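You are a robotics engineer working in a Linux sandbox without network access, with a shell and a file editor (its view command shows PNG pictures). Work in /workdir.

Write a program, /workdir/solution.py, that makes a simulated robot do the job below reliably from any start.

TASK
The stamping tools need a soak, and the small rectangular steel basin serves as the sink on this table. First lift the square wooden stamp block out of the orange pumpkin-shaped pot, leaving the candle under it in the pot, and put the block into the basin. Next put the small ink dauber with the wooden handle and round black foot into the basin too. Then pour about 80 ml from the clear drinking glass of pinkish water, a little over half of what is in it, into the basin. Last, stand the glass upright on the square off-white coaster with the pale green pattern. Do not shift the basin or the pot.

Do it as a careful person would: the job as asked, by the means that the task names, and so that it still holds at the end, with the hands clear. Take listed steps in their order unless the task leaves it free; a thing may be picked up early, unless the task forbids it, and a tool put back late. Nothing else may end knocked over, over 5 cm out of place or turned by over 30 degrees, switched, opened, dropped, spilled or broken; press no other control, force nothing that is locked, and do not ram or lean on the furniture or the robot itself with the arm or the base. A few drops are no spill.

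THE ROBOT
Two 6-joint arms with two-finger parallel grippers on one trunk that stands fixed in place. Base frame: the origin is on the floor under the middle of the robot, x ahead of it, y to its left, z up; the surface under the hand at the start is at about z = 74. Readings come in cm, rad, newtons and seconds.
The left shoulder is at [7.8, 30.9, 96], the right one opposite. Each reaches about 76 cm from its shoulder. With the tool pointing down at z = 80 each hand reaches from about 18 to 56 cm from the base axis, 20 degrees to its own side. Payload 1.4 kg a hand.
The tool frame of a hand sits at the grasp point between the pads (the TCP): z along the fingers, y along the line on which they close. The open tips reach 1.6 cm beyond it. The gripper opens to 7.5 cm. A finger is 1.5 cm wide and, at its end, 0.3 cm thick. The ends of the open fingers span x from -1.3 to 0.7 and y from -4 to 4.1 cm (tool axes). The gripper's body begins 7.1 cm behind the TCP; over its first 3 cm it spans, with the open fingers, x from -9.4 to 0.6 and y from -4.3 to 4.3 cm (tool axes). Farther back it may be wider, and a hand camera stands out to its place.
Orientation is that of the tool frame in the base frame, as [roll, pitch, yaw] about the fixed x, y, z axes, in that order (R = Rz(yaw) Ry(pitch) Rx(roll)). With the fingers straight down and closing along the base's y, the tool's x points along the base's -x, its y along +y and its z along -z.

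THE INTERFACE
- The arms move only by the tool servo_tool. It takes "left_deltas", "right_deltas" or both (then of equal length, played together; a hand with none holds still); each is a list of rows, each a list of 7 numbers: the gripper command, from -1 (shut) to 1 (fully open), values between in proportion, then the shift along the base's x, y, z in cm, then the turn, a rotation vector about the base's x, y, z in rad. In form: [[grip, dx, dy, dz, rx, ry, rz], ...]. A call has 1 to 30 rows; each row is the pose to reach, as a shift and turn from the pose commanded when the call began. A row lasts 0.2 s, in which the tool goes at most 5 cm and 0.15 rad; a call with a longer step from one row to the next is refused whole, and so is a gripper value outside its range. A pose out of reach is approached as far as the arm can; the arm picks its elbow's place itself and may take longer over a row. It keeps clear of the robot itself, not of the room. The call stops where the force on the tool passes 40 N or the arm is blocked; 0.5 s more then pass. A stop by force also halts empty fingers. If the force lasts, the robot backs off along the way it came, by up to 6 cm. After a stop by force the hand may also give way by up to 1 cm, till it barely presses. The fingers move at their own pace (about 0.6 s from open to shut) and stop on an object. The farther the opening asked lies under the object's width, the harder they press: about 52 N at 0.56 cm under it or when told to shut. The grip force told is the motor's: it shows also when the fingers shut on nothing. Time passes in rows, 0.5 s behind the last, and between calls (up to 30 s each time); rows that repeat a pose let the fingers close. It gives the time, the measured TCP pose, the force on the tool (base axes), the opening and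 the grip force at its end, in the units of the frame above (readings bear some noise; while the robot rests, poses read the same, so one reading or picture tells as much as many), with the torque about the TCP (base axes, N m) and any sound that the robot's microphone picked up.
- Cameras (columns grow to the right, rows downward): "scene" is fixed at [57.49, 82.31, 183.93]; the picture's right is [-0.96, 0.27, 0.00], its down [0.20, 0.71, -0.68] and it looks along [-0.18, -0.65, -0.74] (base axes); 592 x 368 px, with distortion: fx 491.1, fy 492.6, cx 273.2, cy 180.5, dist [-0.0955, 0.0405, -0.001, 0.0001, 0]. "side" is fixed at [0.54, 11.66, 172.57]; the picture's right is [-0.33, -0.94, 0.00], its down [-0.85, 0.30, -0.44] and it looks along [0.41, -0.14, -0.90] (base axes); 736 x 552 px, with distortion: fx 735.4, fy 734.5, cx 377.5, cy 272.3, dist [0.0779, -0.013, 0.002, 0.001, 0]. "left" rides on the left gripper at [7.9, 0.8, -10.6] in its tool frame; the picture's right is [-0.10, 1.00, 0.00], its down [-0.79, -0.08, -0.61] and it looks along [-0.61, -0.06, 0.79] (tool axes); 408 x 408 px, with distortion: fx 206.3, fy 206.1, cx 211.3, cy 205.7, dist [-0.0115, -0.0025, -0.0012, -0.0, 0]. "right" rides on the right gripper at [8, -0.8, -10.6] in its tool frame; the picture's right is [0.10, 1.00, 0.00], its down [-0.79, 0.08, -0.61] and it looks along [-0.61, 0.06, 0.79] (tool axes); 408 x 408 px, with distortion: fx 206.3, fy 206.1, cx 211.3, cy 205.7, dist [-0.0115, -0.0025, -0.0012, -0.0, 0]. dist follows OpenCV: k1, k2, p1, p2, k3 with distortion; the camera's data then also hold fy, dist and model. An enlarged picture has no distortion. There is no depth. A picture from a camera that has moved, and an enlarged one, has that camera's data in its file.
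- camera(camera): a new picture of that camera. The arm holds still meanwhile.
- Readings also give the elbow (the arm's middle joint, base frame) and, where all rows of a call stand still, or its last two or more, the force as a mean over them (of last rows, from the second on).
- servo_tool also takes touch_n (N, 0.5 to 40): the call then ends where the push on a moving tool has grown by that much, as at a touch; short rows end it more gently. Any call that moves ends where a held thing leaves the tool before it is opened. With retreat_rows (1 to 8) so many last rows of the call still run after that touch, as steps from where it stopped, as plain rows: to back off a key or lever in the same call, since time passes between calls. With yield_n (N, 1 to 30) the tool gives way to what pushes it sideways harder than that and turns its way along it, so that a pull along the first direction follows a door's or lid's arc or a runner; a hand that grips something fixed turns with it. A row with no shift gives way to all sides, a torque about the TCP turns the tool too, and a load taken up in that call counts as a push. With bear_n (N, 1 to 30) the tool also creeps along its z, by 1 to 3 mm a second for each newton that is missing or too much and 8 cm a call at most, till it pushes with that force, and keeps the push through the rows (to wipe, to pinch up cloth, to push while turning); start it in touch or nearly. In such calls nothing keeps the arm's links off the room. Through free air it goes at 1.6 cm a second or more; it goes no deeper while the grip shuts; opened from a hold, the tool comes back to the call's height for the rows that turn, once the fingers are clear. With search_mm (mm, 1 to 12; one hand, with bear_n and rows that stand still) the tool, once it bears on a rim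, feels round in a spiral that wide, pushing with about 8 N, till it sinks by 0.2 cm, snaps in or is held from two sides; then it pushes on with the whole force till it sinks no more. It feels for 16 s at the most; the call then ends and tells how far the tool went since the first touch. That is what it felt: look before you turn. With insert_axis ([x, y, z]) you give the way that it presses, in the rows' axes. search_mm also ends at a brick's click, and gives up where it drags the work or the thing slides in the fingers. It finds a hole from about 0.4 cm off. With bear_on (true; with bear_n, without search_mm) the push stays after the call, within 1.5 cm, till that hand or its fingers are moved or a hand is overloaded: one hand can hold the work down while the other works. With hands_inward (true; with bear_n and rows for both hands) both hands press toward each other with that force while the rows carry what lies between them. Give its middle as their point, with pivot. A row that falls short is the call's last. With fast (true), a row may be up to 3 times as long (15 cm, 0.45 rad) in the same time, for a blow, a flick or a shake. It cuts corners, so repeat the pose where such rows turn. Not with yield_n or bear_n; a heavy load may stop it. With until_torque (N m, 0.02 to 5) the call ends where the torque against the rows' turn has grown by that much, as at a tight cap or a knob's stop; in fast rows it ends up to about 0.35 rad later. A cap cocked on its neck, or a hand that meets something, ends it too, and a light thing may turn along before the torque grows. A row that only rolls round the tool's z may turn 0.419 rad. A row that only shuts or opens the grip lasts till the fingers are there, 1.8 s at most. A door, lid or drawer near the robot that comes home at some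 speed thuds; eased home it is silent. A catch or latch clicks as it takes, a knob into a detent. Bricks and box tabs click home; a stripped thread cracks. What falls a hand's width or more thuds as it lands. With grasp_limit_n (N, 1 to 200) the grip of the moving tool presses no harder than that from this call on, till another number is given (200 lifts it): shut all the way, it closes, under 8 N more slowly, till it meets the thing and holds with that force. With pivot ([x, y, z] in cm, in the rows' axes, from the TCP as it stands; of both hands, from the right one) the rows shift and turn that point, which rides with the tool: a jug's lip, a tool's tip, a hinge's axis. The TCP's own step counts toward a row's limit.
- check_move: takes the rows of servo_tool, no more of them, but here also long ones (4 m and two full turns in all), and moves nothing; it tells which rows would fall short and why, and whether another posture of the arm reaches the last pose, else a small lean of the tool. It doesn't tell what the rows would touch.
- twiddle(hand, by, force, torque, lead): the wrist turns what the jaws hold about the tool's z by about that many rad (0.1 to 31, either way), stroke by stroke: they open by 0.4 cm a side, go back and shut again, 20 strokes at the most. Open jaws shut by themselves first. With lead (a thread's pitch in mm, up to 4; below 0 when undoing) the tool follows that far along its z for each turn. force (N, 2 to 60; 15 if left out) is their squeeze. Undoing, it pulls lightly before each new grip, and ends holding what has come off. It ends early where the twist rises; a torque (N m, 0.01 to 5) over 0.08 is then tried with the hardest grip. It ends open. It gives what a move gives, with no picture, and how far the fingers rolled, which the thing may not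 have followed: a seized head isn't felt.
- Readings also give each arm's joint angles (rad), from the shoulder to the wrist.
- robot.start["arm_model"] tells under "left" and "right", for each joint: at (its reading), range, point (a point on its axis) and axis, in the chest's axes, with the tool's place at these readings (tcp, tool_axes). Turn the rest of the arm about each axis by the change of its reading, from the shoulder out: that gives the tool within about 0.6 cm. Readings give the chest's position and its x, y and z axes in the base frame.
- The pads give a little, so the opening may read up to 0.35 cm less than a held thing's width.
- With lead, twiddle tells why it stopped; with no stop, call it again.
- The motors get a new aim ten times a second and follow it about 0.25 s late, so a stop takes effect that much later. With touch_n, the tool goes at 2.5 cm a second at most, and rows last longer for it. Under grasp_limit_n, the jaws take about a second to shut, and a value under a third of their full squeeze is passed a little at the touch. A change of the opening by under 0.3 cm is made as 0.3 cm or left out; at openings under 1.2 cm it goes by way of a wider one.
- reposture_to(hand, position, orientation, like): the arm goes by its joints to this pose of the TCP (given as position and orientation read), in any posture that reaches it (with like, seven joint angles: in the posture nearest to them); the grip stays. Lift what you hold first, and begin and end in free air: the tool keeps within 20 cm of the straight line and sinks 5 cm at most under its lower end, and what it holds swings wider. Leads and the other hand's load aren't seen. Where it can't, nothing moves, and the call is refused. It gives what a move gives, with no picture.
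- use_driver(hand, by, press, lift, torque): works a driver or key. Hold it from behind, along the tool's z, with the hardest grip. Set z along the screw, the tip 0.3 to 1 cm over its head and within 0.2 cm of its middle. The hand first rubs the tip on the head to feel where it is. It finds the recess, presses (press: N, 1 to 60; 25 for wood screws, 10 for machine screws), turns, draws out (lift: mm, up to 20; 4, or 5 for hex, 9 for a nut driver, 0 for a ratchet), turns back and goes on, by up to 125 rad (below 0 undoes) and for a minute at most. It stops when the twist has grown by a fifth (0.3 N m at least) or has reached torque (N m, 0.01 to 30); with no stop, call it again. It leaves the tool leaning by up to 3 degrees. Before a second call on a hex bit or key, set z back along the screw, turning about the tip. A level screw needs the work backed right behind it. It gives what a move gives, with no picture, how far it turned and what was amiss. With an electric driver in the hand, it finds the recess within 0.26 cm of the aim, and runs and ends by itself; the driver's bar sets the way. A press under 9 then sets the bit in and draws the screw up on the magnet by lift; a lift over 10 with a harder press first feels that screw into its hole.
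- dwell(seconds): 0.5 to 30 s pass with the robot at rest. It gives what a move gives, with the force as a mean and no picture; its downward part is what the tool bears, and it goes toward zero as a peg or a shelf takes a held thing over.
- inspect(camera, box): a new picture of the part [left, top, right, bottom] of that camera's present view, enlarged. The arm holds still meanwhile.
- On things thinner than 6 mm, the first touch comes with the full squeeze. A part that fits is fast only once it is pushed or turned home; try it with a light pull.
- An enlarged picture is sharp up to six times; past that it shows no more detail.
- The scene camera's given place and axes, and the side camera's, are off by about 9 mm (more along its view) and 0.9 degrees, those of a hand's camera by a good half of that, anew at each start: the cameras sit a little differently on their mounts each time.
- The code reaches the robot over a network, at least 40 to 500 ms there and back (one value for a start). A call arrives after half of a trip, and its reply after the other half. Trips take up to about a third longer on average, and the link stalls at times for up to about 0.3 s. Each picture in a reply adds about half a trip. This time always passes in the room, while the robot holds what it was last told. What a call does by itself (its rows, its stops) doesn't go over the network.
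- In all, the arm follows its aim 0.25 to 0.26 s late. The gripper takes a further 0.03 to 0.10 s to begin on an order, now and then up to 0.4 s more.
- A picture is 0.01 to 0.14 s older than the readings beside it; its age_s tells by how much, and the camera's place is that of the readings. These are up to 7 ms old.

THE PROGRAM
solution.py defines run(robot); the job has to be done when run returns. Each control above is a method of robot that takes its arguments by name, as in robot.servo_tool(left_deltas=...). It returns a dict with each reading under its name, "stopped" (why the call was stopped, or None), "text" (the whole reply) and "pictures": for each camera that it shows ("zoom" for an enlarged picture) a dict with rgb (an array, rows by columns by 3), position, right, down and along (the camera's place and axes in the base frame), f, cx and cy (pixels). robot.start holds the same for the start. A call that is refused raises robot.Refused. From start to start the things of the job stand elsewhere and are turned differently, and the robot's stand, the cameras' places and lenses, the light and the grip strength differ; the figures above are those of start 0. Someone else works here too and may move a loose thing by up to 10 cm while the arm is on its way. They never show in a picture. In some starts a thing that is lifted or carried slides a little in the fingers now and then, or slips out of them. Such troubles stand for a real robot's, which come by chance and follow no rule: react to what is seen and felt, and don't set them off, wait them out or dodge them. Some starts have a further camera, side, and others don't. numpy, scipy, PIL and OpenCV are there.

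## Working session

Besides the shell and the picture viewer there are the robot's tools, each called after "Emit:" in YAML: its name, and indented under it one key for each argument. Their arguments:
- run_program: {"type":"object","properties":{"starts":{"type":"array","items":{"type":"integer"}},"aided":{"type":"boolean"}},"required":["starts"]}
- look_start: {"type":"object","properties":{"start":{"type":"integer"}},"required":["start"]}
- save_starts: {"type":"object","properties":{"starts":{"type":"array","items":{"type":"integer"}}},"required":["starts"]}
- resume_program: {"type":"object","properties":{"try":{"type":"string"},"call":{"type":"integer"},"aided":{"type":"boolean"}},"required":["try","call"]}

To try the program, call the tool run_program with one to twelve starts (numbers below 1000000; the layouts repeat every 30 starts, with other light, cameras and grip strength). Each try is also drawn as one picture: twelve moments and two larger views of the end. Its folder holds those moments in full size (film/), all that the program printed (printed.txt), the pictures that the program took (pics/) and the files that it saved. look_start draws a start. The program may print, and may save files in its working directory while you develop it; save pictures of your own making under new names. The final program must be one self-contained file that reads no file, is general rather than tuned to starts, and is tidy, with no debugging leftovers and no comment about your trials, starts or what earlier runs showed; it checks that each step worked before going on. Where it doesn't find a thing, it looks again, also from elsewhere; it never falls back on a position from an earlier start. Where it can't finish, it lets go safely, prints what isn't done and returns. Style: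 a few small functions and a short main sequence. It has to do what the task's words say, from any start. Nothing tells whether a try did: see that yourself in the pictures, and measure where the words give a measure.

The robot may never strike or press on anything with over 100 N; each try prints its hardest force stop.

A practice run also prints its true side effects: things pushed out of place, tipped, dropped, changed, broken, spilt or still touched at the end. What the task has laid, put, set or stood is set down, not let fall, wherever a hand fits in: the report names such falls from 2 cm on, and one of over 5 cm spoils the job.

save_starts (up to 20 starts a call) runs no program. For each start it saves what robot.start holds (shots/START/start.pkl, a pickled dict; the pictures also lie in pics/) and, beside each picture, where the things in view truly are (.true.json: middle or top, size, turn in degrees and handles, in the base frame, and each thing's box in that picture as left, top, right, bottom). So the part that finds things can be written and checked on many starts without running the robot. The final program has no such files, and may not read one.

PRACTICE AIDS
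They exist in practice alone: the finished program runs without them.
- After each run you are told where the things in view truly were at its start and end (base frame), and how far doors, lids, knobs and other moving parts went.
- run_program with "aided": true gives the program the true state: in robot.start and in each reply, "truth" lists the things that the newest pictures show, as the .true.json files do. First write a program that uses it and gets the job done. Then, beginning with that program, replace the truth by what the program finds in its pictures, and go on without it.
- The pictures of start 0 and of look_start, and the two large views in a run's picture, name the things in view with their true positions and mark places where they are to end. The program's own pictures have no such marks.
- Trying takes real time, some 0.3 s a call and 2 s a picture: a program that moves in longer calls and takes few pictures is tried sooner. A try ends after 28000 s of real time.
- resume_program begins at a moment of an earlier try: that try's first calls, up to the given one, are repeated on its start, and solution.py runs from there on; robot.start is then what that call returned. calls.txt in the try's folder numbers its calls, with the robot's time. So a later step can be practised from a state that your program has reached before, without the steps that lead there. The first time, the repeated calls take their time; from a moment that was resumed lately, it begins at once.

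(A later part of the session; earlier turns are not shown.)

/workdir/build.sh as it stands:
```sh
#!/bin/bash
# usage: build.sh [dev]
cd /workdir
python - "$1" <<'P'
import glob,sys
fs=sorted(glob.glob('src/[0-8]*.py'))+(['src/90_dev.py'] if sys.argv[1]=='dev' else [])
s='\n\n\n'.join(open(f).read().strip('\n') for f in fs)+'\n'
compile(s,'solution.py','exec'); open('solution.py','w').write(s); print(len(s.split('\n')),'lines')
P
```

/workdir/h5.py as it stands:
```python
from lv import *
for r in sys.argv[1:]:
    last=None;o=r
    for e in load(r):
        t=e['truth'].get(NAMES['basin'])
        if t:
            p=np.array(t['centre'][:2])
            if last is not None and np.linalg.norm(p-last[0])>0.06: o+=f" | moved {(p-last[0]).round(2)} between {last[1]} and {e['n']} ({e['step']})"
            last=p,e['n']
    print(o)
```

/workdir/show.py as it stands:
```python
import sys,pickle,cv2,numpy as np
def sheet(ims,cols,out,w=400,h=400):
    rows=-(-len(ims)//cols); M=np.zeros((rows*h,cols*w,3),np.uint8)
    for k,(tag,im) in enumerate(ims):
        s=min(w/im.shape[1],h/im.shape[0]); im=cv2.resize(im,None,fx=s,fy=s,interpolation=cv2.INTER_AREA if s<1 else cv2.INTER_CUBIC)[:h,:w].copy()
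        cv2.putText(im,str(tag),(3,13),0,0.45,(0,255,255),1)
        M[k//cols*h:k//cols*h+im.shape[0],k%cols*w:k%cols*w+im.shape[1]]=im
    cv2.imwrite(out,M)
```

Emit:
run_program:
  starts: [310,311,312,313,316,317,318,320,321,323]
  aided: false

```text
start 310: the program ran to its end; ended at 411 s after 265 calls; force stops 0; side effects: none; picture: runs/026_start310/film.png
truly, at the start (base frame, cm): flower rubber stamp middle [42.0, 20.0, 82.7], turned 0.0 degrees; cleaner tank middle [45.5, -4.9, 77.0], turned -155.0 degrees; ink dauber middle [38.3, 7.0, 77.5], turned 75.0 degrees; dye cup middle [56.2, -31.7, 78.6], turned 53.0 degrees; coaster blank middle [39.8, -30.0, 74.3], turned -49.0 degrees; pumpkin bowl middle [42.0, 20.0, 79.8], turned 0.0 degrees; pillar candle middle [42.0, 20.0, 78.0], turned 0.0 degrees; stamp set middle [64.8, -27.4, 119.1], turned -90.0 degrees; stamp set middle [64.8, -40.2, 119.1], turned -90.0 degrees; folder wallet middle [63.8, -1.2, 116.7], turned -90.0 degrees; right paper tower top drawer middle [45.7, -25.3, 61.2], slid to 0.0 (shut 0.0, open 27.0)
truly, at the end (base frame, cm): flower rubber stamp middle [45.1, -7.8, 76.8], turned -63.0 degrees; cleaner tank middle [45.5, -4.9, 77.0], turned -155.0 degrees; ink dauber middle [48.1, -2.2, 77.9], turned 35.0 degrees; dye cup middle [40.1, -29.9, 79.2], turned 82.0 degrees; coaster blank middle [39.9, -30.0, 74.3], turned -50.0 degrees; pumpkin bowl middle [42.0, 20.0, 79.8], turned 0.0 degrees; pillar candle middle [42.0, 20.0, 78.0], turned 0.0 degrees; stamp set middle [64.8, -40.2, 119.1], turned -90.0 degrees; stamp set middle [64.8, -27.4, 119.1], turned -90.0 degrees
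truly, parts that move: right paper tower top drawer slides from 0 (shut) to 270 (open) mm: 0 at the start, 0 to 0 on the way, 0 at the end; left paper tower top drawer slides from 0 (shut) to 270 (open) mm: 0 at the start, 0 to 0 on the way, 0 at the end; left paper tower fifth drawer slides from 0 (shut) to 270 (open) mm: 0 at the start, 0 to 0 on the way, 0 at the end; right paper tower sixth drawer slides from 0 (shut) to 270 (open) mm: 0 at the start, 0 to 0 on the way, 0 at the end; right paper tower fifth drawer slides from 0 (shut) to 270 (open) mm: 0 at the start, 0 to 0 on the way, 0 at the end; stamping platform lid turns from 0 (shut) to 125 (open) degrees: -0 at the start, -0 to -0 on the way, -0 at the end
Setback: too little water comes out
Done, with 75 ml poured.

start 311: the program ran to its end; ended at 304 s after 191 calls; force stops 0; side effects: none; picture: runs/026_start311/film.png
truly, at the start (base frame, cm): flower rubber stamp middle [42.0, 20.0, 82.7], turned 0.0 degrees; cleaner tank middle [48.4, 1.4, 77.0], turned 178.0 degrees; ink dauber middle [35.2, -8.6, 77.5], turned 108.0 degrees; dye cup middle [61.7, -11.8, 78.6], turned 104.0 degrees; coaster blank middle [46.8, -13.2, 74.3], turned -135.0 degrees; pumpkin bowl middle [42.0, 20.0, 79.8], turned 0.0 degrees; pillar candle middle [42.0, 20.0, 78.0], turned 0.0 degrees; folder wallet middle [63.8, -1.2, 116.7], turned -90.0 degrees; note block middle [67.8, 7.0, 81.1], turned -90.0 degrees; paper pad middle [44.9, 18.9, 60.2], turned -90.0 degrees; left paper tower top drawer middle [45.8, 19.3, 60.2], slid to 0.0 (shut 0.0, open 27.0)
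truly, at the end (base frame, cm): flower rubber stamp middle [45.1, 0.6, 76.9], turned -12.0 degrees; cleaner tank middle [48.4, 1.4, 77.0], turned 178.0 degrees; ink dauber middle [50.9, 0.6, 77.9], turned 147.0 degrees; dye cup middle [46.6, -13.2, 79.2], turned 162.0 degrees; coaster blank middle [46.8, -13.2, 74.3], turned -135.0 degrees; pumpkin bowl middle [42.0, 20.0, 79.8], turned 0.0 degrees; pillar candle middle [42.0, 20.0, 78.0], turned 0.0 degrees; stamp set middle [64.8, -40.2, 119.1], turned -90.0 degrees
truly, parts that move: left paper tower top drawer slides from 0 (shut) to 270 (open) mm: 0 at the start, 0 to 0 on the way, 0 at the end; left paper tower fifth drawer slides from 0 (shut) to 270 (open) mm: 0 at the start, 0 to 0 on the way, 0 at the end; right paper tower top drawer slides from 0 (shut) to 270 (open) mm: 0 at the start, 0 to 0 on the way, 0 at the end; right paper tower sixth drawer slides from 0 (shut) to 270 (open) mm: 0 at the start, 0 to 0 on the way, 0 at the end; right paper tower fifth drawer slides from 0 (shut) to 270 (open) mm: 0 at the start, 0 to 0 on the way, 0 at the end
Done, with 81 ml poured.

start 312: the program ran to its end; ended at 279 s after 180 calls; force stops 0; side effects: none; picture: runs/026_start312/film.png
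truly, at the start (base frame, cm): flower rubber stamp middle [42.0, 25.0, 82.7], turned 0.0 degrees; cleaner tank middle [47.5, 8.2, 77.0], turned -175.0 degrees; ink dauber middle [32.3, 1.3, 77.5], turned -33.0 degrees; dye cup middle [61.2, -25.1, 78.6], turned -145.0 degrees; coaster blank middle [37.9, -27.9, 74.3], turned -167.0 degrees; pumpkin bowl middle [42.0, 25.0, 79.8], turned 0.0 degrees; pillar candle middle [42.0, 25.0, 78.0], turned 0.0 degrees; stamp set middle [64.8, -22.4, 119.1], turned -90.0 degrees; folder wallet middle [63.8, 3.8, 116.7], turned -90.0 degrees; right paper tower top drawer middle [45.7, -20.3, 61.2], slid to 0.0 (shut 0.0, open 27.0)
truly, at the end (base frame, cm): flower rubber stamp middle [47.7, 9.7, 76.9], turned -9.0 degrees; cleaner tank middle [47.5, 8.2, 77.0], turned -175.0 degrees; ink dauber middle [42.8, 9.8, 77.9], turned 26.0 degrees; dye cup middle [37.9, -27.9, 79.2], turned -87.0 degrees; coaster blank middle [37.9, -27.9, 74.3], turned -167.0 degrees; pumpkin bowl middle [42.0, 25.0, 79.8], turned 0.0 degrees; pillar candle middle [42.0, 25.0, 78.0], turned 0.0 degrees
truly, parts that move: right paper tower top drawer slides from 0 (shut) to 270 (open) mm: 0 at the start, 0 to 0 on the way, 0 at the end; left paper tower top drawer slides from 0 (shut) to 270 (open) mm: 0 at the start, 0 to 0 on the way, 0 at the end; left paper tower fifth drawer slides from 0 (shut) to 270 (open) mm: 0 at the start, 0 to 0 on the way, 0 at the end; right paper tower sixth drawer slides from 0 (shut) to 270 (open) mm: 0 at the start, 0 to 0 on the way, 0 at the end; right paper tower fifth drawer slides from 0 (shut) to 270 (open) mm: 0 at the start, 0 to 0 on the way, 0 at the end; stamping platform lid turns from 0 (shut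) to 125 (open) degrees: -0 at the start, -0 to -0 on the way, -0 at the end
Done, with 81 ml poured.

start 313: the program ran to its end; ended at 280 s after 194 calls; force stops 0; side effects: none; picture: runs/026_start313/film.png
truly, at the start (base frame, cm): flower rubber stamp middle [47.0, 20.0, 82.7], turned 0.0 degrees; cleaner tank middle [55.8, -4.8, 77.0], turned 104.0 degrees; ink dauber middle [45.4, 7.5, 77.5], turned -93.0 degrees; dye cup middle [63.9, -31.3, 78.6], turned -62.0 degrees; coaster blank middle [38.2, -22.5, 74.3], turned 42.0 degrees; pumpkin bowl middle [47.0, 20.0, 79.8], turned 0.0 degrees; pillar candle middle [47.0, 20.0, 78.0], turned 0.0 degrees; folder wallet middle [68.8, -1.2, 116.7], turned -90.0 degrees
truly, at the end (base frame, cm): flower rubber stamp middle [52.2, -0.8, 76.9], turned -21.0 degrees; cleaner tank middle [54.4, -4.0, 77.0], turned 101.0 degrees; ink dauber middle [56.3, -6.3, 77.9], turned -151.0 degrees; dye cup middle [39.1, -22.3, 79.2], turned -66.0 degrees; coaster blank middle [38.2, -22.5, 74.3], turned 42.0 degrees; pumpkin bowl middle [47.0, 20.0, 79.8], turned 0.0 degrees; pillar candle middle [47.0, 20.0, 78.0], turned 0.0 degrees
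truly, parts that move: left paper tower top drawer slides from 0 (shut) to 270 (open) mm: 0 at the start, 0 to 0 on the way, 0 at the end; left paper tower fifth drawer slides from 0 (shut) to 270 (open) mm: 0 at the start, 0 to 0 on the way, 0 at the end; right paper tower top drawer slides from 0 (shut) to 270 (open) mm: 0 at the start, 0 to 0 on the way, 0 at the end; right paper tower sixth drawer slides from 0 (shut) to 270 (open) mm: 0 at the start, 0 to 0 on the way, 0 at the end; left paper tower fourth drawer slides from 0 (shut) to 270 (open) mm: 0 at the start, 0 to 0 on the way, 0 at the end; right paper tower fifth drawer slides from 0 (shut) to 270 (open) mm: 0 at the start, 0 to 0 on the way, 0 at the end
Setback: the basin is not where it was
Done, with 83 ml poured.

start 316: the program ran to its end; ended at 273 s after 180 calls; force stops 0; side effects: none; picture: runs/026_start316/film.png
truly, at the start (base frame, cm): flower rubber stamp middle [42.0, 25.0, 82.7], turned 0.0 degrees; cleaner tank middle [48.0, 8.6, 77.0], turned 177.0 degrees; ink dauber middle [41.6, -5.1, 77.5], turned -53.0 degrees; dye cup middle [56.7, -24.7, 78.6], turned 9.0 degrees; coaster blank middle [38.7, -22.9, 74.3], turned -67.0 degrees; pumpkin bowl middle [42.0, 25.0, 79.8], turned 0.0 degrees; pillar candle middle [42.0, 25.0, 78.0], turned 0.0 degrees; stamp set middle [64.8, -22.4, 119.1], turned -90.0 degrees; folder wallet middle [63.8, 3.8, 116.7], turned -90.0 degrees; right paper tower top drawer middle [45.7, -20.3, 61.2], slid to 0.0 (shut 0.0, open 27.0)
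truly, at the end (base frame, cm): flower rubber stamp middle [49.8, 8.9, 76.8], turned 4.0 degrees; cleaner tank middle [48.0, 8.6, 77.0], turned 177.0 degrees; ink dauber middle [44.2, 7.9, 77.9], turned -26.0 degrees; dye cup middle [39.6, -23.0, 79.2], turned 86.0 degrees; coaster blank middle [38.7, -22.9, 74.3], turned -67.0 degrees; pumpkin bowl middle [42.0, 25.0, 79.8], turned 0.0 degrees; pillar candle middle [42.0, 25.0, 78.0], turned 0.0 degrees; stamp set middle [64.8, -35.2, 119.1], turned -90.0 degrees
truly, parts that move: right paper tower top drawer slides from 0 (shut) to 270 (open) mm: 0 at the start, 0 to 0 on the way, 0 at the end; left paper tower top drawer slides from 0 (shut) to 270 (open) mm: 0 at the start, 0 to 0 on the way, 0 at the end; left paper tower fifth drawer slides from 0 (shut) to 270 (open) mm: 0 at the start, 0 to 0 on the way, 0 at the end; right paper tower sixth drawer slides from 0 (shut) to 270 (open) mm: 0 at the start, 0 to 0 on the way, 0 at the end; right paper tower fifth drawer slides from 0 (shut) to 270 (open) mm: 0 at the start, 0 to 0 on the way, 0 at the end; stamping platform lid turns from 0 (shut) to 125 (open) degrees: -0 at the start, -0 to -0 on the way, -0 at the end
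Done, with 80 ml poured.

start 317: the program ran to its end; ended at 429 s after 213 calls; force stops 0; side effects: spilled 9 ml or g; something was spilt; picture: runs/026_start317/film.png
truly, at the start (base frame, cm): flower rubber stamp middle [42.0, 15.0, 82.7], turned 0.0 degrees; cleaner tank middle [51.7, -10.3, 77.0], turned -179.0 degrees; ink dauber middle [38.9, -7.7, 77.5], turned 87.0 degrees; dye cup middle [49.9, -23.9, 78.6], turned 138.0 degrees; coaster blank middle [33.4, -34.4, 74.3], turned -72.0 degrees; pumpkin bowl middle [42.0, 15.0, 79.8], turned 0.0 degrees; pillar candle middle [42.0, 15.0, 78.0], turned 0.0 degrees; folder wallet middle [63.8, -6.2, 116.7], turned -90.0 degrees; stamp set middle [64.8, -32.4, 119.1], turned -90.0 degrees; note block middle [67.8, 2.0, 81.1], turned -90.0 degrees
truly, at the end (base frame, cm): flower rubber stamp middle [49.5, -11.4, 76.9], turned -61.0 degrees; cleaner tank middle [51.7, -10.3, 77.0], turned -179.0 degrees; ink dauber middle [54.5, -9.4, 77.9], turned 64.0 degrees; dye cup middle [34.3, -34.4, 79.2], turned -171.0 degrees; coaster blank middle [33.5, -34.4, 74.3], turned -72.0 degrees; pumpkin bowl middle [42.0, 15.0, 79.8], turned 0.0 degrees; pillar candle middle [42.0, 15.0, 78.0], turned 0.0 degrees; stamp set middle [64.8, -45.2, 119.1], turned -90.0 degrees; stamp set middle [64.8, -32.4, 119.1], turned -90.0 degrees
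truly, parts that move: left paper tower top drawer slides from 0 (shut) to 270 (open) mm: 0 at the start, 0 to 0 on the way, 0 at the end; left paper tower fifth drawer slides from 0 (shut) to 270 (open) mm: 0 at the start, 0 to 0 on the way, 0 at the end; right paper tower top drawer slides from 0 (shut) to 270 (open) mm: 0 at the start, 0 to 0 on the way, 0 at the end; right paper tower sixth drawer slides from 0 (shut) to 270 (open) mm: 0 at the start, 0 to 0 on the way, 0 at the end; stamping platform lid turns from 0 (shut) to 125 (open) degrees: -0 at the start, -0 to -0 on the way, -0 at the end; right paper tower fifth drawer slides from 0 (shut) to 270 (open) mm: 0 at the start, 0 to 0 on the way, 0 at the end
Setback: the glass slipped out of the fingers
Setback: the glass is not where it was
Done, with 85 ml poured.

start 318: the program ran to its end; ended at 283 s after 183 calls; force stops 0; side effects: none; picture: runs/026_start318/film.png
truly, at the start (base frame, cm): flower rubber stamp middle [47.0, 20.0, 82.7], turned 0.0 degrees; cleaner tank middle [55.0, 1.1, 77.0], turned 158.0 degrees; ink dauber middle [42.0, 4.8, 77.5], turned 58.0 degrees; dye cup middle [58.5, -13.3, 78.6], turned 47.0 degrees; coaster blank middle [39.9, -27.4, 74.3], turned -77.0 degrees; pumpkin bowl middle [47.0, 20.0, 79.8], turned 0.0 degrees; pillar candle middle [47.0, 20.0, 78.0], turned 0.0 degrees
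truly, at the end (base frame, cm): flower rubber stamp middle [51.1, 5.0, 76.9], turned -22.0 degrees; cleaner tank middle [55.0, 1.1, 77.0], turned 158.0 degrees; ink dauber middle [57.4, -1.0, 77.9], turned 56.0 degrees; dye cup middle [39.4, -28.4, 79.2], turned 66.0 degrees; coaster blank middle [39.9, -27.4, 74.3], turned -78.0 degrees; pumpkin bowl middle [47.0, 20.0, 79.8], turned 0.0 degrees; pillar candle middle [47.0, 20.0, 78.0], turned 0.0 degrees
truly, parts that move: left paper tower top drawer slides from 0 (shut) to 270 (open) mm: 0 at the start, 0 to 0 on the way, 0 at the end; left paper tower fifth drawer slides from 0 (shut) to 270 (open) mm: 0 at the start, 0 to 0 on the way, 0 at the end; right paper tower top drawer slides from 0 (shut) to 270 (open) mm: 0 at the start, 0 to 0 on the way, 0 at the end; right paper tower sixth drawer slides from 0 (shut) to 270 (open) mm: 0 at the start, 0 to 0 on the way, 0 at the end; left paper tower fourth drawer slides from 0 (shut) to 270 (open) mm: 0 at the start, 0 to 0 on the way, 0 at the end; stamping platform lid turns from 0 (shut) to 125 (open) degrees: -0 at the start, -0 to -0 on the way, -0 at the end; right paper tower fifth drawer slides from 0 (shut) to 270 (open) mm: 0 at the start, 0 to 0 on the way, 0 at the end
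Done, with 79 ml poured.

start 320: the program ran to its end; ended at 304 s after 186 calls; force stops 0; side effects: none; picture: runs/026_start320/film.png
truly, at the start (base frame, cm): flower rubber stamp middle [42.0, 20.0, 82.7], turned 0.0 degrees; cleaner tank middle [53.4, 1.6, 77.0], turned 95.0 degrees; ink dauber middle [33.1, -3.3, 77.5], turned -51.0 degrees; dye cup middle [57.5, -15.5, 78.6], turned -113.0 degrees; coaster blank middle [34.7, -12.9, 74.3], turned -82.0 degrees; pumpkin bowl middle [42.0, 20.0, 79.8], turned 0.0 degrees; pillar candle middle [42.0, 20.0, 78.0], turned 0.0 degrees; folder wallet middle [63.8, -1.2, 116.7], turned -90.0 degrees; stamp set middle [64.8, -27.4, 119.1], turned -90.0 degrees; right paper tower top drawer middle [45.7, -25.3, 61.2], slid to 0.0 (shut 0.0, open 27.0)
truly, at the end (base frame, cm): flower rubber stamp middle [52.3, 3.7, 76.9], turned -17.0 degrees; cleaner tank middle [53.4, 1.6, 77.0], turned 95.0 degrees; ink dauber middle [52.4, -2.2, 77.9], turned -81.0 degrees; dye cup middle [35.3, -12.3, 79.2], turned -90.0 degrees; coaster blank middle [34.7, -12.9, 74.3], turned -82.0 degrees; pumpkin bowl middle [42.0, 20.0, 79.8], turned 0.0 degrees; pillar candle middle [42.0, 20.0, 78.0], turned 0.0 degrees; stamp set middle [64.8, -40.2, 119.1], turned -90.0 degrees
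truly, parts that move: right paper tower top drawer slides from 0 (shut) to 270 (open) mm: 0 at the start, 0 to 0 on the way, 0 at the end; left paper tower top drawer slides from 0 (shut) to 270 (open) mm: 0 at the start, 0 to 0 on the way, 0 at the end; left paper tower fifth drawer slides from 0 (shut) to 270 (open) mm: 0 at the start, 0 to 0 on the way, 0 at the end; right paper tower sixth drawer slides from 0 (shut) to 270 (open) mm: 0 at the start, 0 to 0 on the way, 0 at the end; right paper tower fifth drawer slides from 0 (shut) to 270 (open) mm: 0 at the start, 0 to 0 on the way, 0 at the end
Done, with 82 ml poured.

start 321: the program ran to its end; ended at 276 s after 186 calls; force stops 0; side effects: none; picture: runs/026_start321/film.png
truly, at the start (base frame, cm): flower rubber stamp middle [42.0, 20.0, 82.7], turned 0.0 degrees; cleaner tank middle [56.1, -1.6, 77.0], turned 106.0 degrees; ink dauber middle [39.4, 7.3, 77.5], turned 79.0 degrees; dye cup middle [58.6, -20.2, 78.6], turned -158.0 degrees; coaster blank middle [40.8, -19.4, 74.3], turned 40.0 degrees; pumpkin bowl middle [42.0, 20.0, 79.8], turned 0.0 degrees; pillar candle middle [42.0, 20.0, 78.0], turned 0.0 degrees; folder wallet middle [63.8, -1.2, 116.7], turned -90.0 degrees; note block middle [67.8, 7.0, 81.1], turned -90.0 degrees; left paper tower top drawer middle [45.8, 19.3, 60.2], slid to 0.0 (shut 0.0, open 27.0)
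truly, at the end (base frame, cm): flower rubber stamp middle [54.9, 0.4, 77.0], turned 4.0 degrees; cleaner tank middle [56.1, -1.6, 77.0], turned 106.0 degrees; ink dauber middle [55.7, -5.7, 77.9], turned 20.0 degrees; dye cup middle [41.3, -19.6, 79.2], turned -158.0 degrees; coaster blank middle [41.0, -19.4, 74.3], turned 40.0 degrees; pumpkin bowl middle [42.0, 20.0, 79.8], turned 0.0 degrees; pillar candle middle [42.0, 20.0, 78.0], turned 0.0 degrees; stamp set middle [64.8, -40.2, 119.1], turned -90.0 degrees
truly, parts that move: left paper tower top drawer slides from 0 (shut) to 270 (open) mm: 0 at the start, 0 to 0 on the way, 0 at the end; left paper tower fifth drawer slides from 0 (shut) to 270 (open) mm: 0 at the start, 0 to 0 on the way, 0 at the end; right paper tower top drawer slides from 0 (shut) to 270 (open) mm: 0 at the start, 0 to 0 on the way, 0 at the end
Done, with 80 ml poured.

start 323: the program ran to its end; ended at 311 s after 182 calls; force stops 0; side effects: none; picture: runs/026_start323/film.png
truly, at the start (base frame, cm): flower rubber stamp middle [42.0, 20.0, 82.7], turned 0.0 degrees; cleaner tank middle [35.5, 0.9, 77.0], turned -162.0 degrees; ink dauber middle [43.6, -9.7, 77.5], turned -125.0 degrees; dye cup middle [58.6, -31.1, 78.6], turned -27.0 degrees; coaster blank middle [36.1, -21.1, 74.3], turned 92.0 degrees; pumpkin bowl middle [42.0, 20.0, 79.8], turned 0.0 degrees; pillar candle middle [42.0, 20.0, 78.0], turned 0.0 degrees; folder wallet middle [63.8, -1.2, 116.7], turned -90.0 degrees; stamp set middle [64.8, -27.4, 119.1], turned -90.0 degrees; right paper tower top drawer middle [45.7, -25.3, 61.2], slid to 0.0 (shut 0.0, open 27.0)
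truly, at the end (base frame, cm): flower rubber stamp middle [33.8, -0.6, 76.9], turned -60.0 degrees; cleaner tank middle [35.5, 0.9, 77.0], turned -162.0 degrees; ink dauber middle [38.5, 2.8, 77.9], turned -124.0 degrees; dye cup middle [36.3, -21.2, 79.2], turned 23.0 degrees; coaster blank middle [36.1, -21.1, 74.3], turned 92.0 degrees; pumpkin bowl middle [42.0, 20.0, 79.8], turned 0.0 degrees; pillar candle middle [42.0, 20.0, 78.0], turned 0.0 degrees
truly, parts that move: right paper tower top drawer slides from 0 (shut) to 270 (open) mm: 0 at the start, 0 to 0 on the way, 0 at the end; left paper tower top drawer slides from 0 (shut) to 270 (open) mm: 0 at the start, 0 to 0 on the way, 0 at the end; left paper tower fifth drawer slides from 0 (shut) to 270 (open) mm: 0 at the start, 0 to 0 on the way, 0 at the end; right paper tower sixth drawer slides from 0 (shut) to 270 (open) mm: 0 at the start, 0 to 0 on the way, 0 at the end; left paper tower fourth drawer slides from 0 (shut) to 270 (open) mm: 0 at the start, 0 to 0 on the way, 0 at the end; stamping platform lid turns from 0 (shut) to 125 (open) degrees: -0 at the start, -0 to -0 on the way, -0 at the end
Done, with 77 ml poured.
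```

View /workdir/runs/026_start317/film.png

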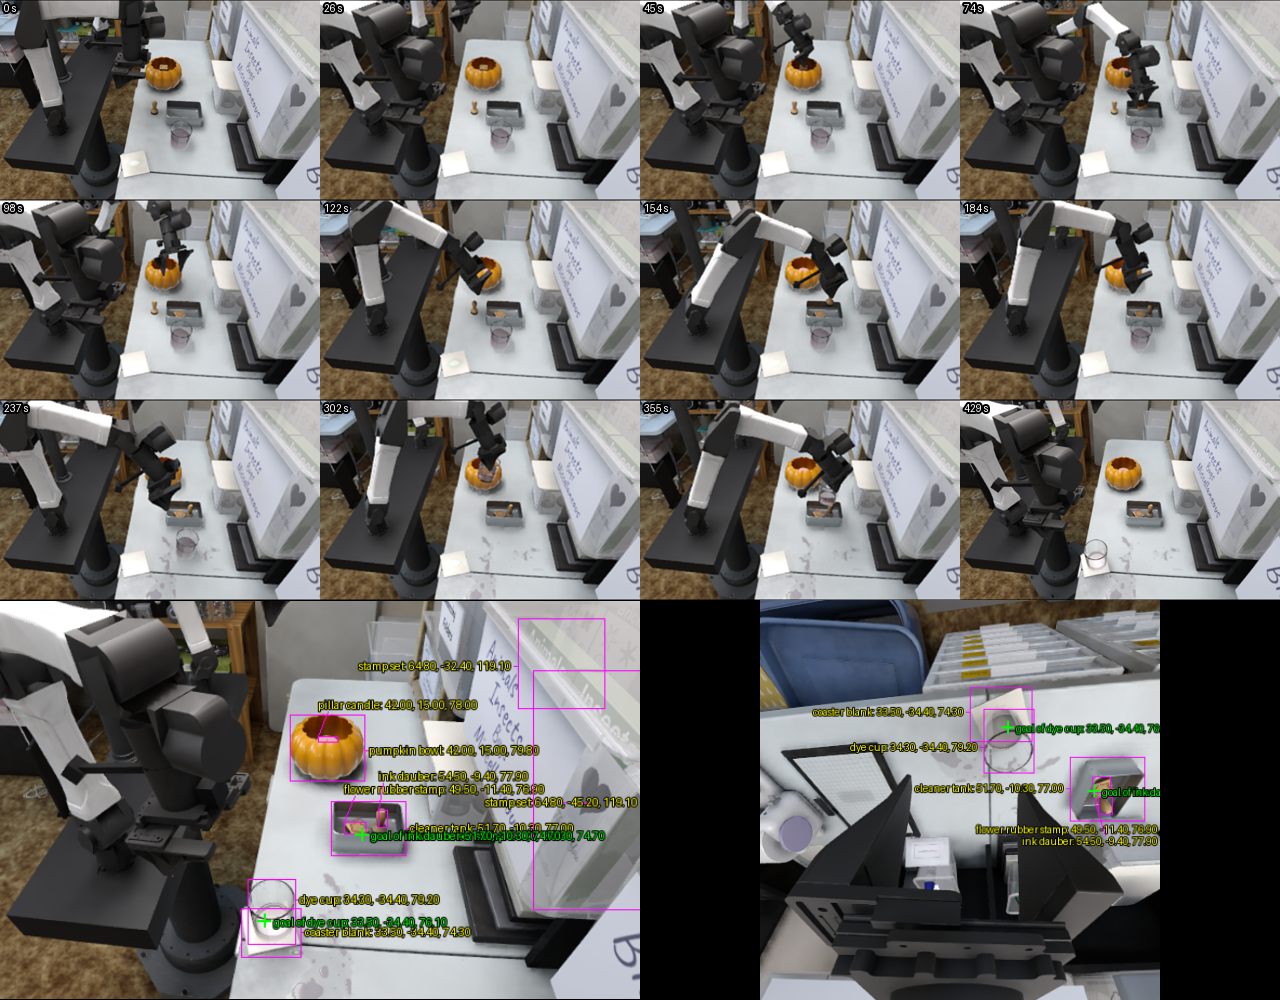

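```bash
cd /workdir; cp solution.py clean_026.py; ls runs/026_start317 | head; ls runs/026_start317/pics | grep png | tr '\n' ' '; sed -n '112,150p' runs/026_start317/calls.txt | cut -c1-160
```

```text
calls.txt
film
film.png
pics
printed.txt
solution.py
000_left.png 000_right.png 000_scene.png 000_side.png 005_right.png 007_right.png 008_zoom.png 010_zoom.png 011_zoom.png 012_zoom.png 013_zoom.png 019_left.png 020_zoom.png 024_left.png 025_zoom.png 026_zoom.png 031_left.png 045_left.png 046_zoom.png 050_left.png 067_left.png 068_zoom.png 069_zoom.png 072_left.png 078_right.png 079_zoom.png 082_right.png 095_right.png 096_zoom.png 100_right.png 114_right.png 115_zoom.png 116_zoom.png 119_right.png 123_right.png 124_zoom.png 127_right.png 128_zoom.png 134_right.png 135_zoom.png 143_right.png 144_zoom.png 152_right.png 153_zoom.png 157_right.png 158_zoom.png 161_right.png 162_zoom.png 168_right.png 169_zoom.png 176_right.png 177_zoom.png 182_right.png 183_zoom.png 188_right.png 191_right.png 192_zoom.png 206_right.png 207_zoom.png 222_right.png 223_zoom.png 227_right.png 228_zoom.png 232_right.png 234_right.png 235_zoom.png 248_right.png 249_zoom.png 251_right.png 112 224.6 s servo_tool
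113 226.0 s servo_tool
114 227.7 s dwell
115 228.2 s camera
116 228.8 s inspect
117 232.6 s servo_tool
118 235.5 s servo_tool
119 237.4 s servo_tool
120 249.9 s servo_tool
121 251.6 s dwell
122 252.1 s camera
123 253.6 s inspect
124 265.9 s servo_tool
125 267.7 s dwell
126 268.1 s camera
127 269.7 s inspect
128 272.8 s servo_tool
129 274.5 s dwell
130 274.9 s camera
131 275.6 s inspect
132 278.2 s servo_tool
133 279.8 s servo_tool
134 281.3 s servo_tool
135 283.0 s dwell
136 283.5 s camera
137 284.1 s inspect
138 286.7 s servo_tool
139 288.1 s servo_tool
140 289.4 s servo_tool
141 291.0 s servo_tool
142 292.4 s servo_tool
143 294.1 s dwell
144 294.6 s camera
145 295.3 s inspect
146 302.0 s servo_tool
147 303.4 s servo_tool
148 305.1 s dwell
149 305.6 s camera
150 307.3 s inspect
```

```bash
cd /workdir && ./build.sh dev && sed -n '100,113p' runs/026_start317/calls.txt | tr '\n' ';' && python - <<'E'
import cv2,numpy as np
from dev import sheet
ims=[]
for n in ('127_right','128_zoom','134_right','135_zoom','143_right','144_zoom'):
    ims.append((n,cv2.imread(f'/workdir/runs/026_start317/pics/{n}.png')))
sheet(ims,3,'v/a.png',380,380)
E
```

```text
1545 lines
100 208.6 s dwell;101 209.1 s camera;102 209.8 s inspect;103 212.2 s servo_tool;104 213.9 s servo_tool;105 215.3 s servo_tool;106 217.0 s dwell;107 217.5 s camera;108 218.1 s inspect;109 220.5 s servo_tool;110 221.8 s servo_tool;111 223.2 s servo_tool;112 224.6 s servo_tool;113 226.0 s servo_tool;
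```

View /workdir/v/a.png

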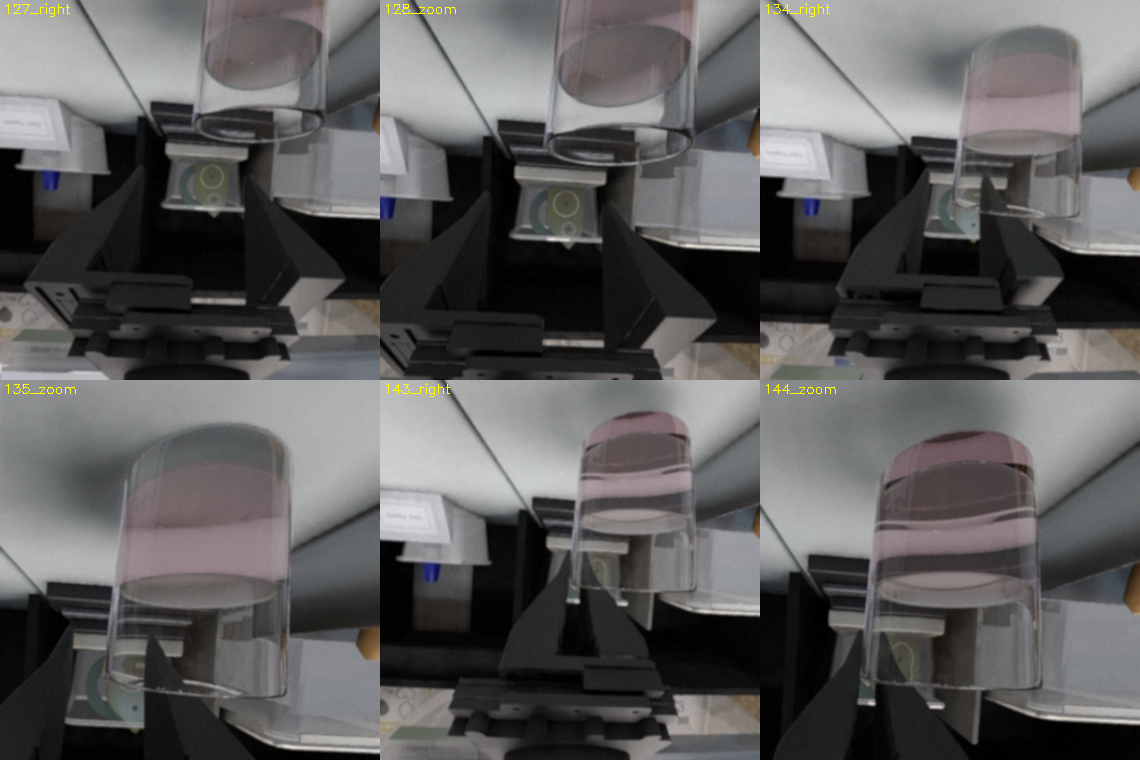

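Emit:
run_program:
  starts: [310,313,317]
  aided: true

```text
start 310: the program ran to its end; ended at 402 s after 257 calls; force stops 0; side effects: none; picture: runs/027_start310/film.png
truly, at the start (base frame, cm): flower rubber stamp middle [42.0, 20.0, 82.7], turned 0.0 degrees; cleaner tank middle [45.5, -4.9, 77.0], turned -155.0 degrees; ink dauber middle [38.3, 7.0, 77.5], turned 75.0 degrees; dye cup middle [56.2, -31.7, 78.6], turned 53.0 degrees; coaster blank middle [39.8, -30.0, 74.3], turned -49.0 degrees; pumpkin bowl middle [42.0, 20.0, 79.8], turned 0.0 degrees; pillar candle middle [42.0, 20.0, 78.0], turned 0.0 degrees; stamp set middle [64.8, -27.4, 119.1], turned -90.0 degrees; stamp set middle [64.8, -40.2, 119.1], turned -90.0 degrees; folder wallet middle [63.8, -1.2, 116.7], turned -90.0 degrees; right paper tower top drawer middle [45.7, -25.3, 61.2], slid to 0.0 (shut 0.0, open 27.0)
truly, at the end (base frame, cm): flower rubber stamp middle [44.0, -6.3, 76.8], turned -55.0 degrees; cleaner tank middle [45.5, -4.9, 77.0], turned -155.0 degrees; ink dauber middle [48.2, -2.4, 77.9], turned 32.0 degrees; dye cup middle [39.9, -30.1, 79.2], turned 81.0 degrees; coaster blank middle [39.8, -30.0, 74.3], turned -50.0 degrees; pumpkin bowl middle [42.0, 20.0, 79.8], turned 0.0 degrees; pillar candle middle [42.0, 20.0, 78.0], turned 0.0 degrees; stamp set middle [64.8, -40.2, 119.1], turned -90.0 degrees; stamp set middle [64.8, -27.4, 119.1], turned -90.0 degrees
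truly, parts that move: right paper tower top drawer slides from 0 (shut) to 270 (open) mm: 0 at the start, 0 to 0 on the way, 0 at the end; left paper tower top drawer slides from 0 (shut) to 270 (open) mm: 0 at the start, 0 to 0 on the way, 0 at the end; left paper tower fifth drawer slides from 0 (shut) to 270 (open) mm: 0 at the start, 0 to 0 on the way, 0 at the end; right paper tower sixth drawer slides from 0 (shut) to 270 (open) mm: 0 at the start, 0 to 0 on the way, 0 at the end; right paper tower fifth drawer slides from 0 (shut) to 270 (open) mm: 0 at the start, 0 to 0 on the way, 0 at the end; stamping platform lid turns from 0 (shut) to 125 (open) degrees: -0 at the start, -0 to -0 on the way, -0 at the end
water 141 (0.94)
tilt 62.2 -> 55.9
water 86 (0.91)
tilt 62.1 -> 57.7
water 80 (0.93)
tilt 62.6 -> 60.4
water 79 (0.91)
tilt 64.5 -> 61.4
water 69 (0.88)
tilt 63.5 -> 58.5
water 69 (0.83)
Done, with 72 ml poured.
end clock 402 cpu 51 mem 318 widths [3.92, 2.2, 0.52]

start 313: the program ran to its end; ended at 304 s after 205 calls; force stops 0; side effects: none; picture: runs/027_start313/film.png
truly, at the start (base frame, cm): flower rubber stamp middle [47.0, 20.0, 82.7], turned 0.0 degrees; cleaner tank middle [55.8, -4.8, 77.0], turned 104.0 degrees; ink dauber middle [45.4, 7.5, 77.5], turned -93.0 degrees; dye cup middle [63.9, -31.3, 78.6], turned -62.0 degrees; coaster blank middle [38.2, -22.5, 74.3], turned 42.0 degrees; pumpkin bowl middle [47.0, 20.0, 79.8], turned 0.0 degrees; pillar candle middle [47.0, 20.0, 78.0], turned 0.0 degrees; folder wallet middle [68.8, -1.2, 116.7], turned -90.0 degrees
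truly, at the end (base frame, cm): flower rubber stamp middle [56.7, 0.3, 76.9], turned 16.0 degrees; cleaner tank middle [55.2, -4.5, 77.0], turned 103.0 degrees; ink dauber middle [54.5, -6.0, 76.8], turned -130.0 degrees; dye cup middle [39.0, -22.4, 79.2], turned -20.0 degrees; coaster blank middle [38.2, -22.5, 74.3], turned 42.0 degrees; pumpkin bowl middle [47.0, 20.0, 79.8], turned 0.0 degrees; pillar candle middle [47.0, 20.0, 78.0], turned 0.0 degrees
truly, parts that move: left paper tower top drawer slides from 0 (shut) to 270 (open) mm: 0 at the start, 0 to 0 on the way, 0 at the end; left paper tower fifth drawer slides from 0 (shut) to 270 (open) mm: 0 at the start, 0 to 0 on the way, 0 at the end; right paper tower top drawer slides from 0 (shut) to 270 (open) mm: 0 at the start, 0 to 0 on the way, 0 at the end; right paper tower sixth drawer slides from 0 (shut) to 270 (open) mm: 0 at the start, 0 to 0 on the way, 0 at the end; left paper tower fourth drawer slides from 0 (shut) to 270 (open) mm: 0 at the start, 0 to 0 on the way, 0 at the end; stamping platform lid turns from 0 (shut) to 125 (open) degrees: -0 at the start, -0 to -0 on the way, -0 at the end; right paper tower fifth drawer slides from 0 (shut) to 270 (open) mm: 0 at the start, 0 to 0 on the way, 0 at the end
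Setback: the basin is not where it was
verify failed basin
water 138 (0.96)
tilt 62.9 -> 63.3
water 72 (0.94)
tilt 66.3 -> 66.7
water 55 (0.98)
Done, with 83 ml poured.
end clock 304 cpu 58 mem 318 widths [3.91, 2.23, 0.73, 0.56, 0.5]

start 317: the program ran to its end; ended at 361 s after 182 calls; force stops 0; side effects: none; picture: runs/027_start317/film.png
truly, at the start (base frame, cm): flower rubber stamp middle [42.0, 15.0, 82.7], turned 0.0 degrees; cleaner tank middle [51.7, -10.3, 77.0], turned -179.0 degrees; ink dauber middle [38.9, -7.7, 77.5], turned 87.0 degrees; dye cup middle [49.9, -23.9, 78.6], turned 138.0 degrees; coaster blank middle [33.4, -34.4, 74.3], turned -72.0 degrees; pumpkin bowl middle [42.0, 15.0, 79.8], turned 0.0 degrees; pillar candle middle [42.0, 15.0, 78.0], turned 0.0 degrees; folder wallet middle [63.8, -6.2, 116.7], turned -90.0 degrees; stamp set middle [64.8, -32.4, 119.1], turned -90.0 degrees; note block middle [67.8, 2.0, 81.1], turned -90.0 degrees
truly, at the end (base frame, cm): flower rubber stamp middle [51.0, -9.1, 76.9], turned -27.0 degrees; cleaner tank middle [51.6, -10.3, 77.0], turned -179.0 degrees; ink dauber middle [47.1, -8.4, 77.9], turned 55.0 degrees; dye cup middle [33.9, -34.7, 79.2], turned 94.0 degrees; coaster blank middle [33.4, -34.4, 74.3], turned -72.0 degrees; pumpkin bowl middle [42.0, 15.0, 79.8], turned 0.0 degrees; pillar candle middle [42.0, 15.0, 78.0], turned 0.0 degrees; stamp set middle [64.8, -45.2, 119.1], turned -90.0 degrees; stamp set middle [64.8, -32.4, 119.1], turned -90.0 degrees
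truly, parts that move: left paper tower top drawer slides from 0 (shut) to 270 (open) mm: 0 at the start, 0 to 0 on the way, 0 at the end; left paper tower fifth drawer slides from 0 (shut) to 270 (open) mm: 0 at the start, 0 to 0 on the way, 0 at the end; right paper tower top drawer slides from 0 (shut) to 270 (open) mm: 0 at the start, 0 to 0 on the way, 0 at the end; right paper tower sixth drawer slides from 0 (shut) to 270 (open) mm: 0 at the start, 0 to 0 on the way, 0 at the end; stamping platform lid turns from 0 (shut) to 125 (open) degrees: -0 at the start, -0 to -0 on the way, -0 at the end
water 136 (1.07)
tilt 63.3 -> 63.0
water 70 (0.92)
tilt 66.2 -> 66.1
water 58 (1.03)
Done, with 78 ml poured.
end clock 361 cpu 59 mem 314 widths [3.91, 2.24, 0.62, 0.57, 0.51]
```

```bash
cd /workdir && awk '/== close_on glass/{p=1} /== tip/{exit} p' runs/027_start317/log.txt | grep -v -e take -e ' basin ' -e ' block ' -e ' dauber ' | sed 's/fix\[.*//' | cut -c1-165; echo; python h5.py 027_313 027_317
```

```text
== close_on glass cpu 46
  101 t208 r  2 ( 49.0 -19.9  87.0 h  11 p 46) -> ( 49.0 -19.9  86.9 h  11 p 46) d[-0.04 -0.02 -0.09] w3.80 F[ 0. -1.  2.] 
  102 t209 r  4 ( 49.1 -19.7  83.9 h  10 p 45) -> ( 49.3 -19.8  84.0 h  10 p 45) d[ 0.14 -0.09  0.11] w3.80 F[-1. -1.  2.] 
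  103 t211 r  3 ( 49.1 -19.7  82.1 h  10 p 45) -> ( 49.2 -19.6  82.2 h  10 p 45) d[0.11 0.12 0.03] w3.80 F[1. 1. 1.] 
     106 fit 0.65 moved 0.09 2.1 rim [-0.66 -3.52 -1.06] pitch 43.3 roll 1.1 ( 49.8 -23.2  74.1 y 165 t  2) true( 49.9 -23.9  74.0 y 138 t  0)
  107 t216 r  2 ( 49.2 -19.7  82.1 h  10 p 45) -> ( 49.3 -19.8  82.2 h  10 p 45) d[ 0.04 -0.13  0.05] w0.64 F[-1. -1.  2.] 
  108 t218 r  2 ( 49.3 -19.8  84.0 h  10 p 45) -> ( 48.6 -20.0  82.4 h  10 p 43) d[-0.65 -0.14 -1.59] w0.62 F[-0. -1. -5.] 
  109 t219 r  2 ( 49.3 -19.8  84.2 h  10 p 45) -> ( 47.8 -20.0  82.6 h  10 p 41) d[-1.46 -0.2  -1.55] w0.62 F[ 0. -0. -8.] 
  110 t221 r  3 ( 49.3 -19.8  84.4 h  10 p 45) -> ( 48.8 -19.7  83.8 h  10 p 43) d[-0.44  0.15 -0.63] w0.62 F[ 0.  0. -8.] 
  111 t222 r  2 ( 49.3 -19.8  85.6 h  10 p 45) -> ( 49.6 -19.7  85.6 h  10 p 45) d[ 0.29  0.17 -0.02] w0.62 F[ 0.  0. -6.] 
     113 held glass ( 50.1 -23.0  77.4 y 165 t  1) true( 50.1 -23.5  76.9 y 136 t  3)
     114 fit 0.69 moved 0.45 3.8 rim [-0.78 -3.66 -0.89] pitch 46.0 roll -3.8 ( 49.9 -22.7  77.6 y 165 t  4) true( 50.1 -23.5  76.9 y 136 t  3)
  115 t232 r 20 ( 41.3  -9.2  95.5 h -32 p 35) -> ( 42.9  -8.6  97.8 h -32 p 39) d[1.55 0.53 2.23] w0.57 F[-1. -2. -5.] 
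  116 t233 r  2 ( 41.3  -9.2  95.5 h -32 p 35) -> ( 41.4  -9.2  94.8 h -32 p 36) d[ 0.05  0.02 -0.72] w0.57 F[ 2.  3. -5.] 
     118 held glass ( 38.0 -11.5  87.3 y 122 t 11) true( 39.3 -12.4  86.1 y  95 t  5)
  120 t244 r 17 ( 53.8  -6.4  92.9 h -32 p 46) -> ( 53.5  -6.7  93.2 h -32 p 45) d[-0.25 -0.24  0.28] w0.56 F[-8. -7. -6.] 
     122 held glass ( 51.5  -9.5  85.3 y 123 t  1) true( 52.1 -10.2  84.1 y  96 t  6)
== water_held  cpu 52
     125 held glass ( 51.6  -9.5  85.3 y 123 t  1) true( 52.1 -10.2  84.1 y  96 t  6)
     126 fit 0.72 moved 0.77 6.3 rim [-0.41 -3.6  -0.92] pitch 39.6 roll -3.6 ( 52.2  -9.8  85.1 y 123 t  6) true( 52.1 -10.2  84.1 y  96 t  6)
water 136 (1.07)

027_313 | moved [-0.6  0.3] between 54 and 68 (set_down )
027_317 | moved [-0.1  0. ] between 39 and 50 (set_down )
```

```bash
cd /workdir && sed -n '108,118p' runs/027_start317/calls.txt | tr '\n' ';'; echo; ls runs/026_start317/film; python - <<'E'
import cv2,numpy as np,glob
from dev import sheet
fs=sorted(glob.glob('/workdir/runs/026_start317/film/*.png'))
ims=[]
for f in fs[7:9]:
    im=cv2.imread(f); h,w=im.shape[:2]; ims.append((f[-14:],cv2.resize(im[int(.45*h):,int(.3*w):int(.8*w)],None,fx=2,fy=2)))
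a=cv2.imread('/workdir/runs/026_start317/pics/144_zoom.png'); ims.append(('144',a))
ims.append(('152',cv2.imread('/workdir/runs/026_start317/pics/152_right.png')))
sheet(ims,2,'v/a.png',520,400)
E
```

```text
108 217.6 s servo_tool;109 219.0 s servo_tool;110 220.6 s servo_tool;111 221.9 s servo_tool;112 223.7 s dwell;113 224.1 s camera;114 224.8 s inspect;115 231.8 s servo_tool;116 233.3 s servo_tool;117 235.0 s dwell;118 235.5 s camera;
00_0s.png
01_26s.png
02_45s.png
03_74s.png
04_98s.png
05_122s.png
06_154s.png
07_184s.png
08_237s.png
09_302s.png
10_355s.png
11_429s.png
```

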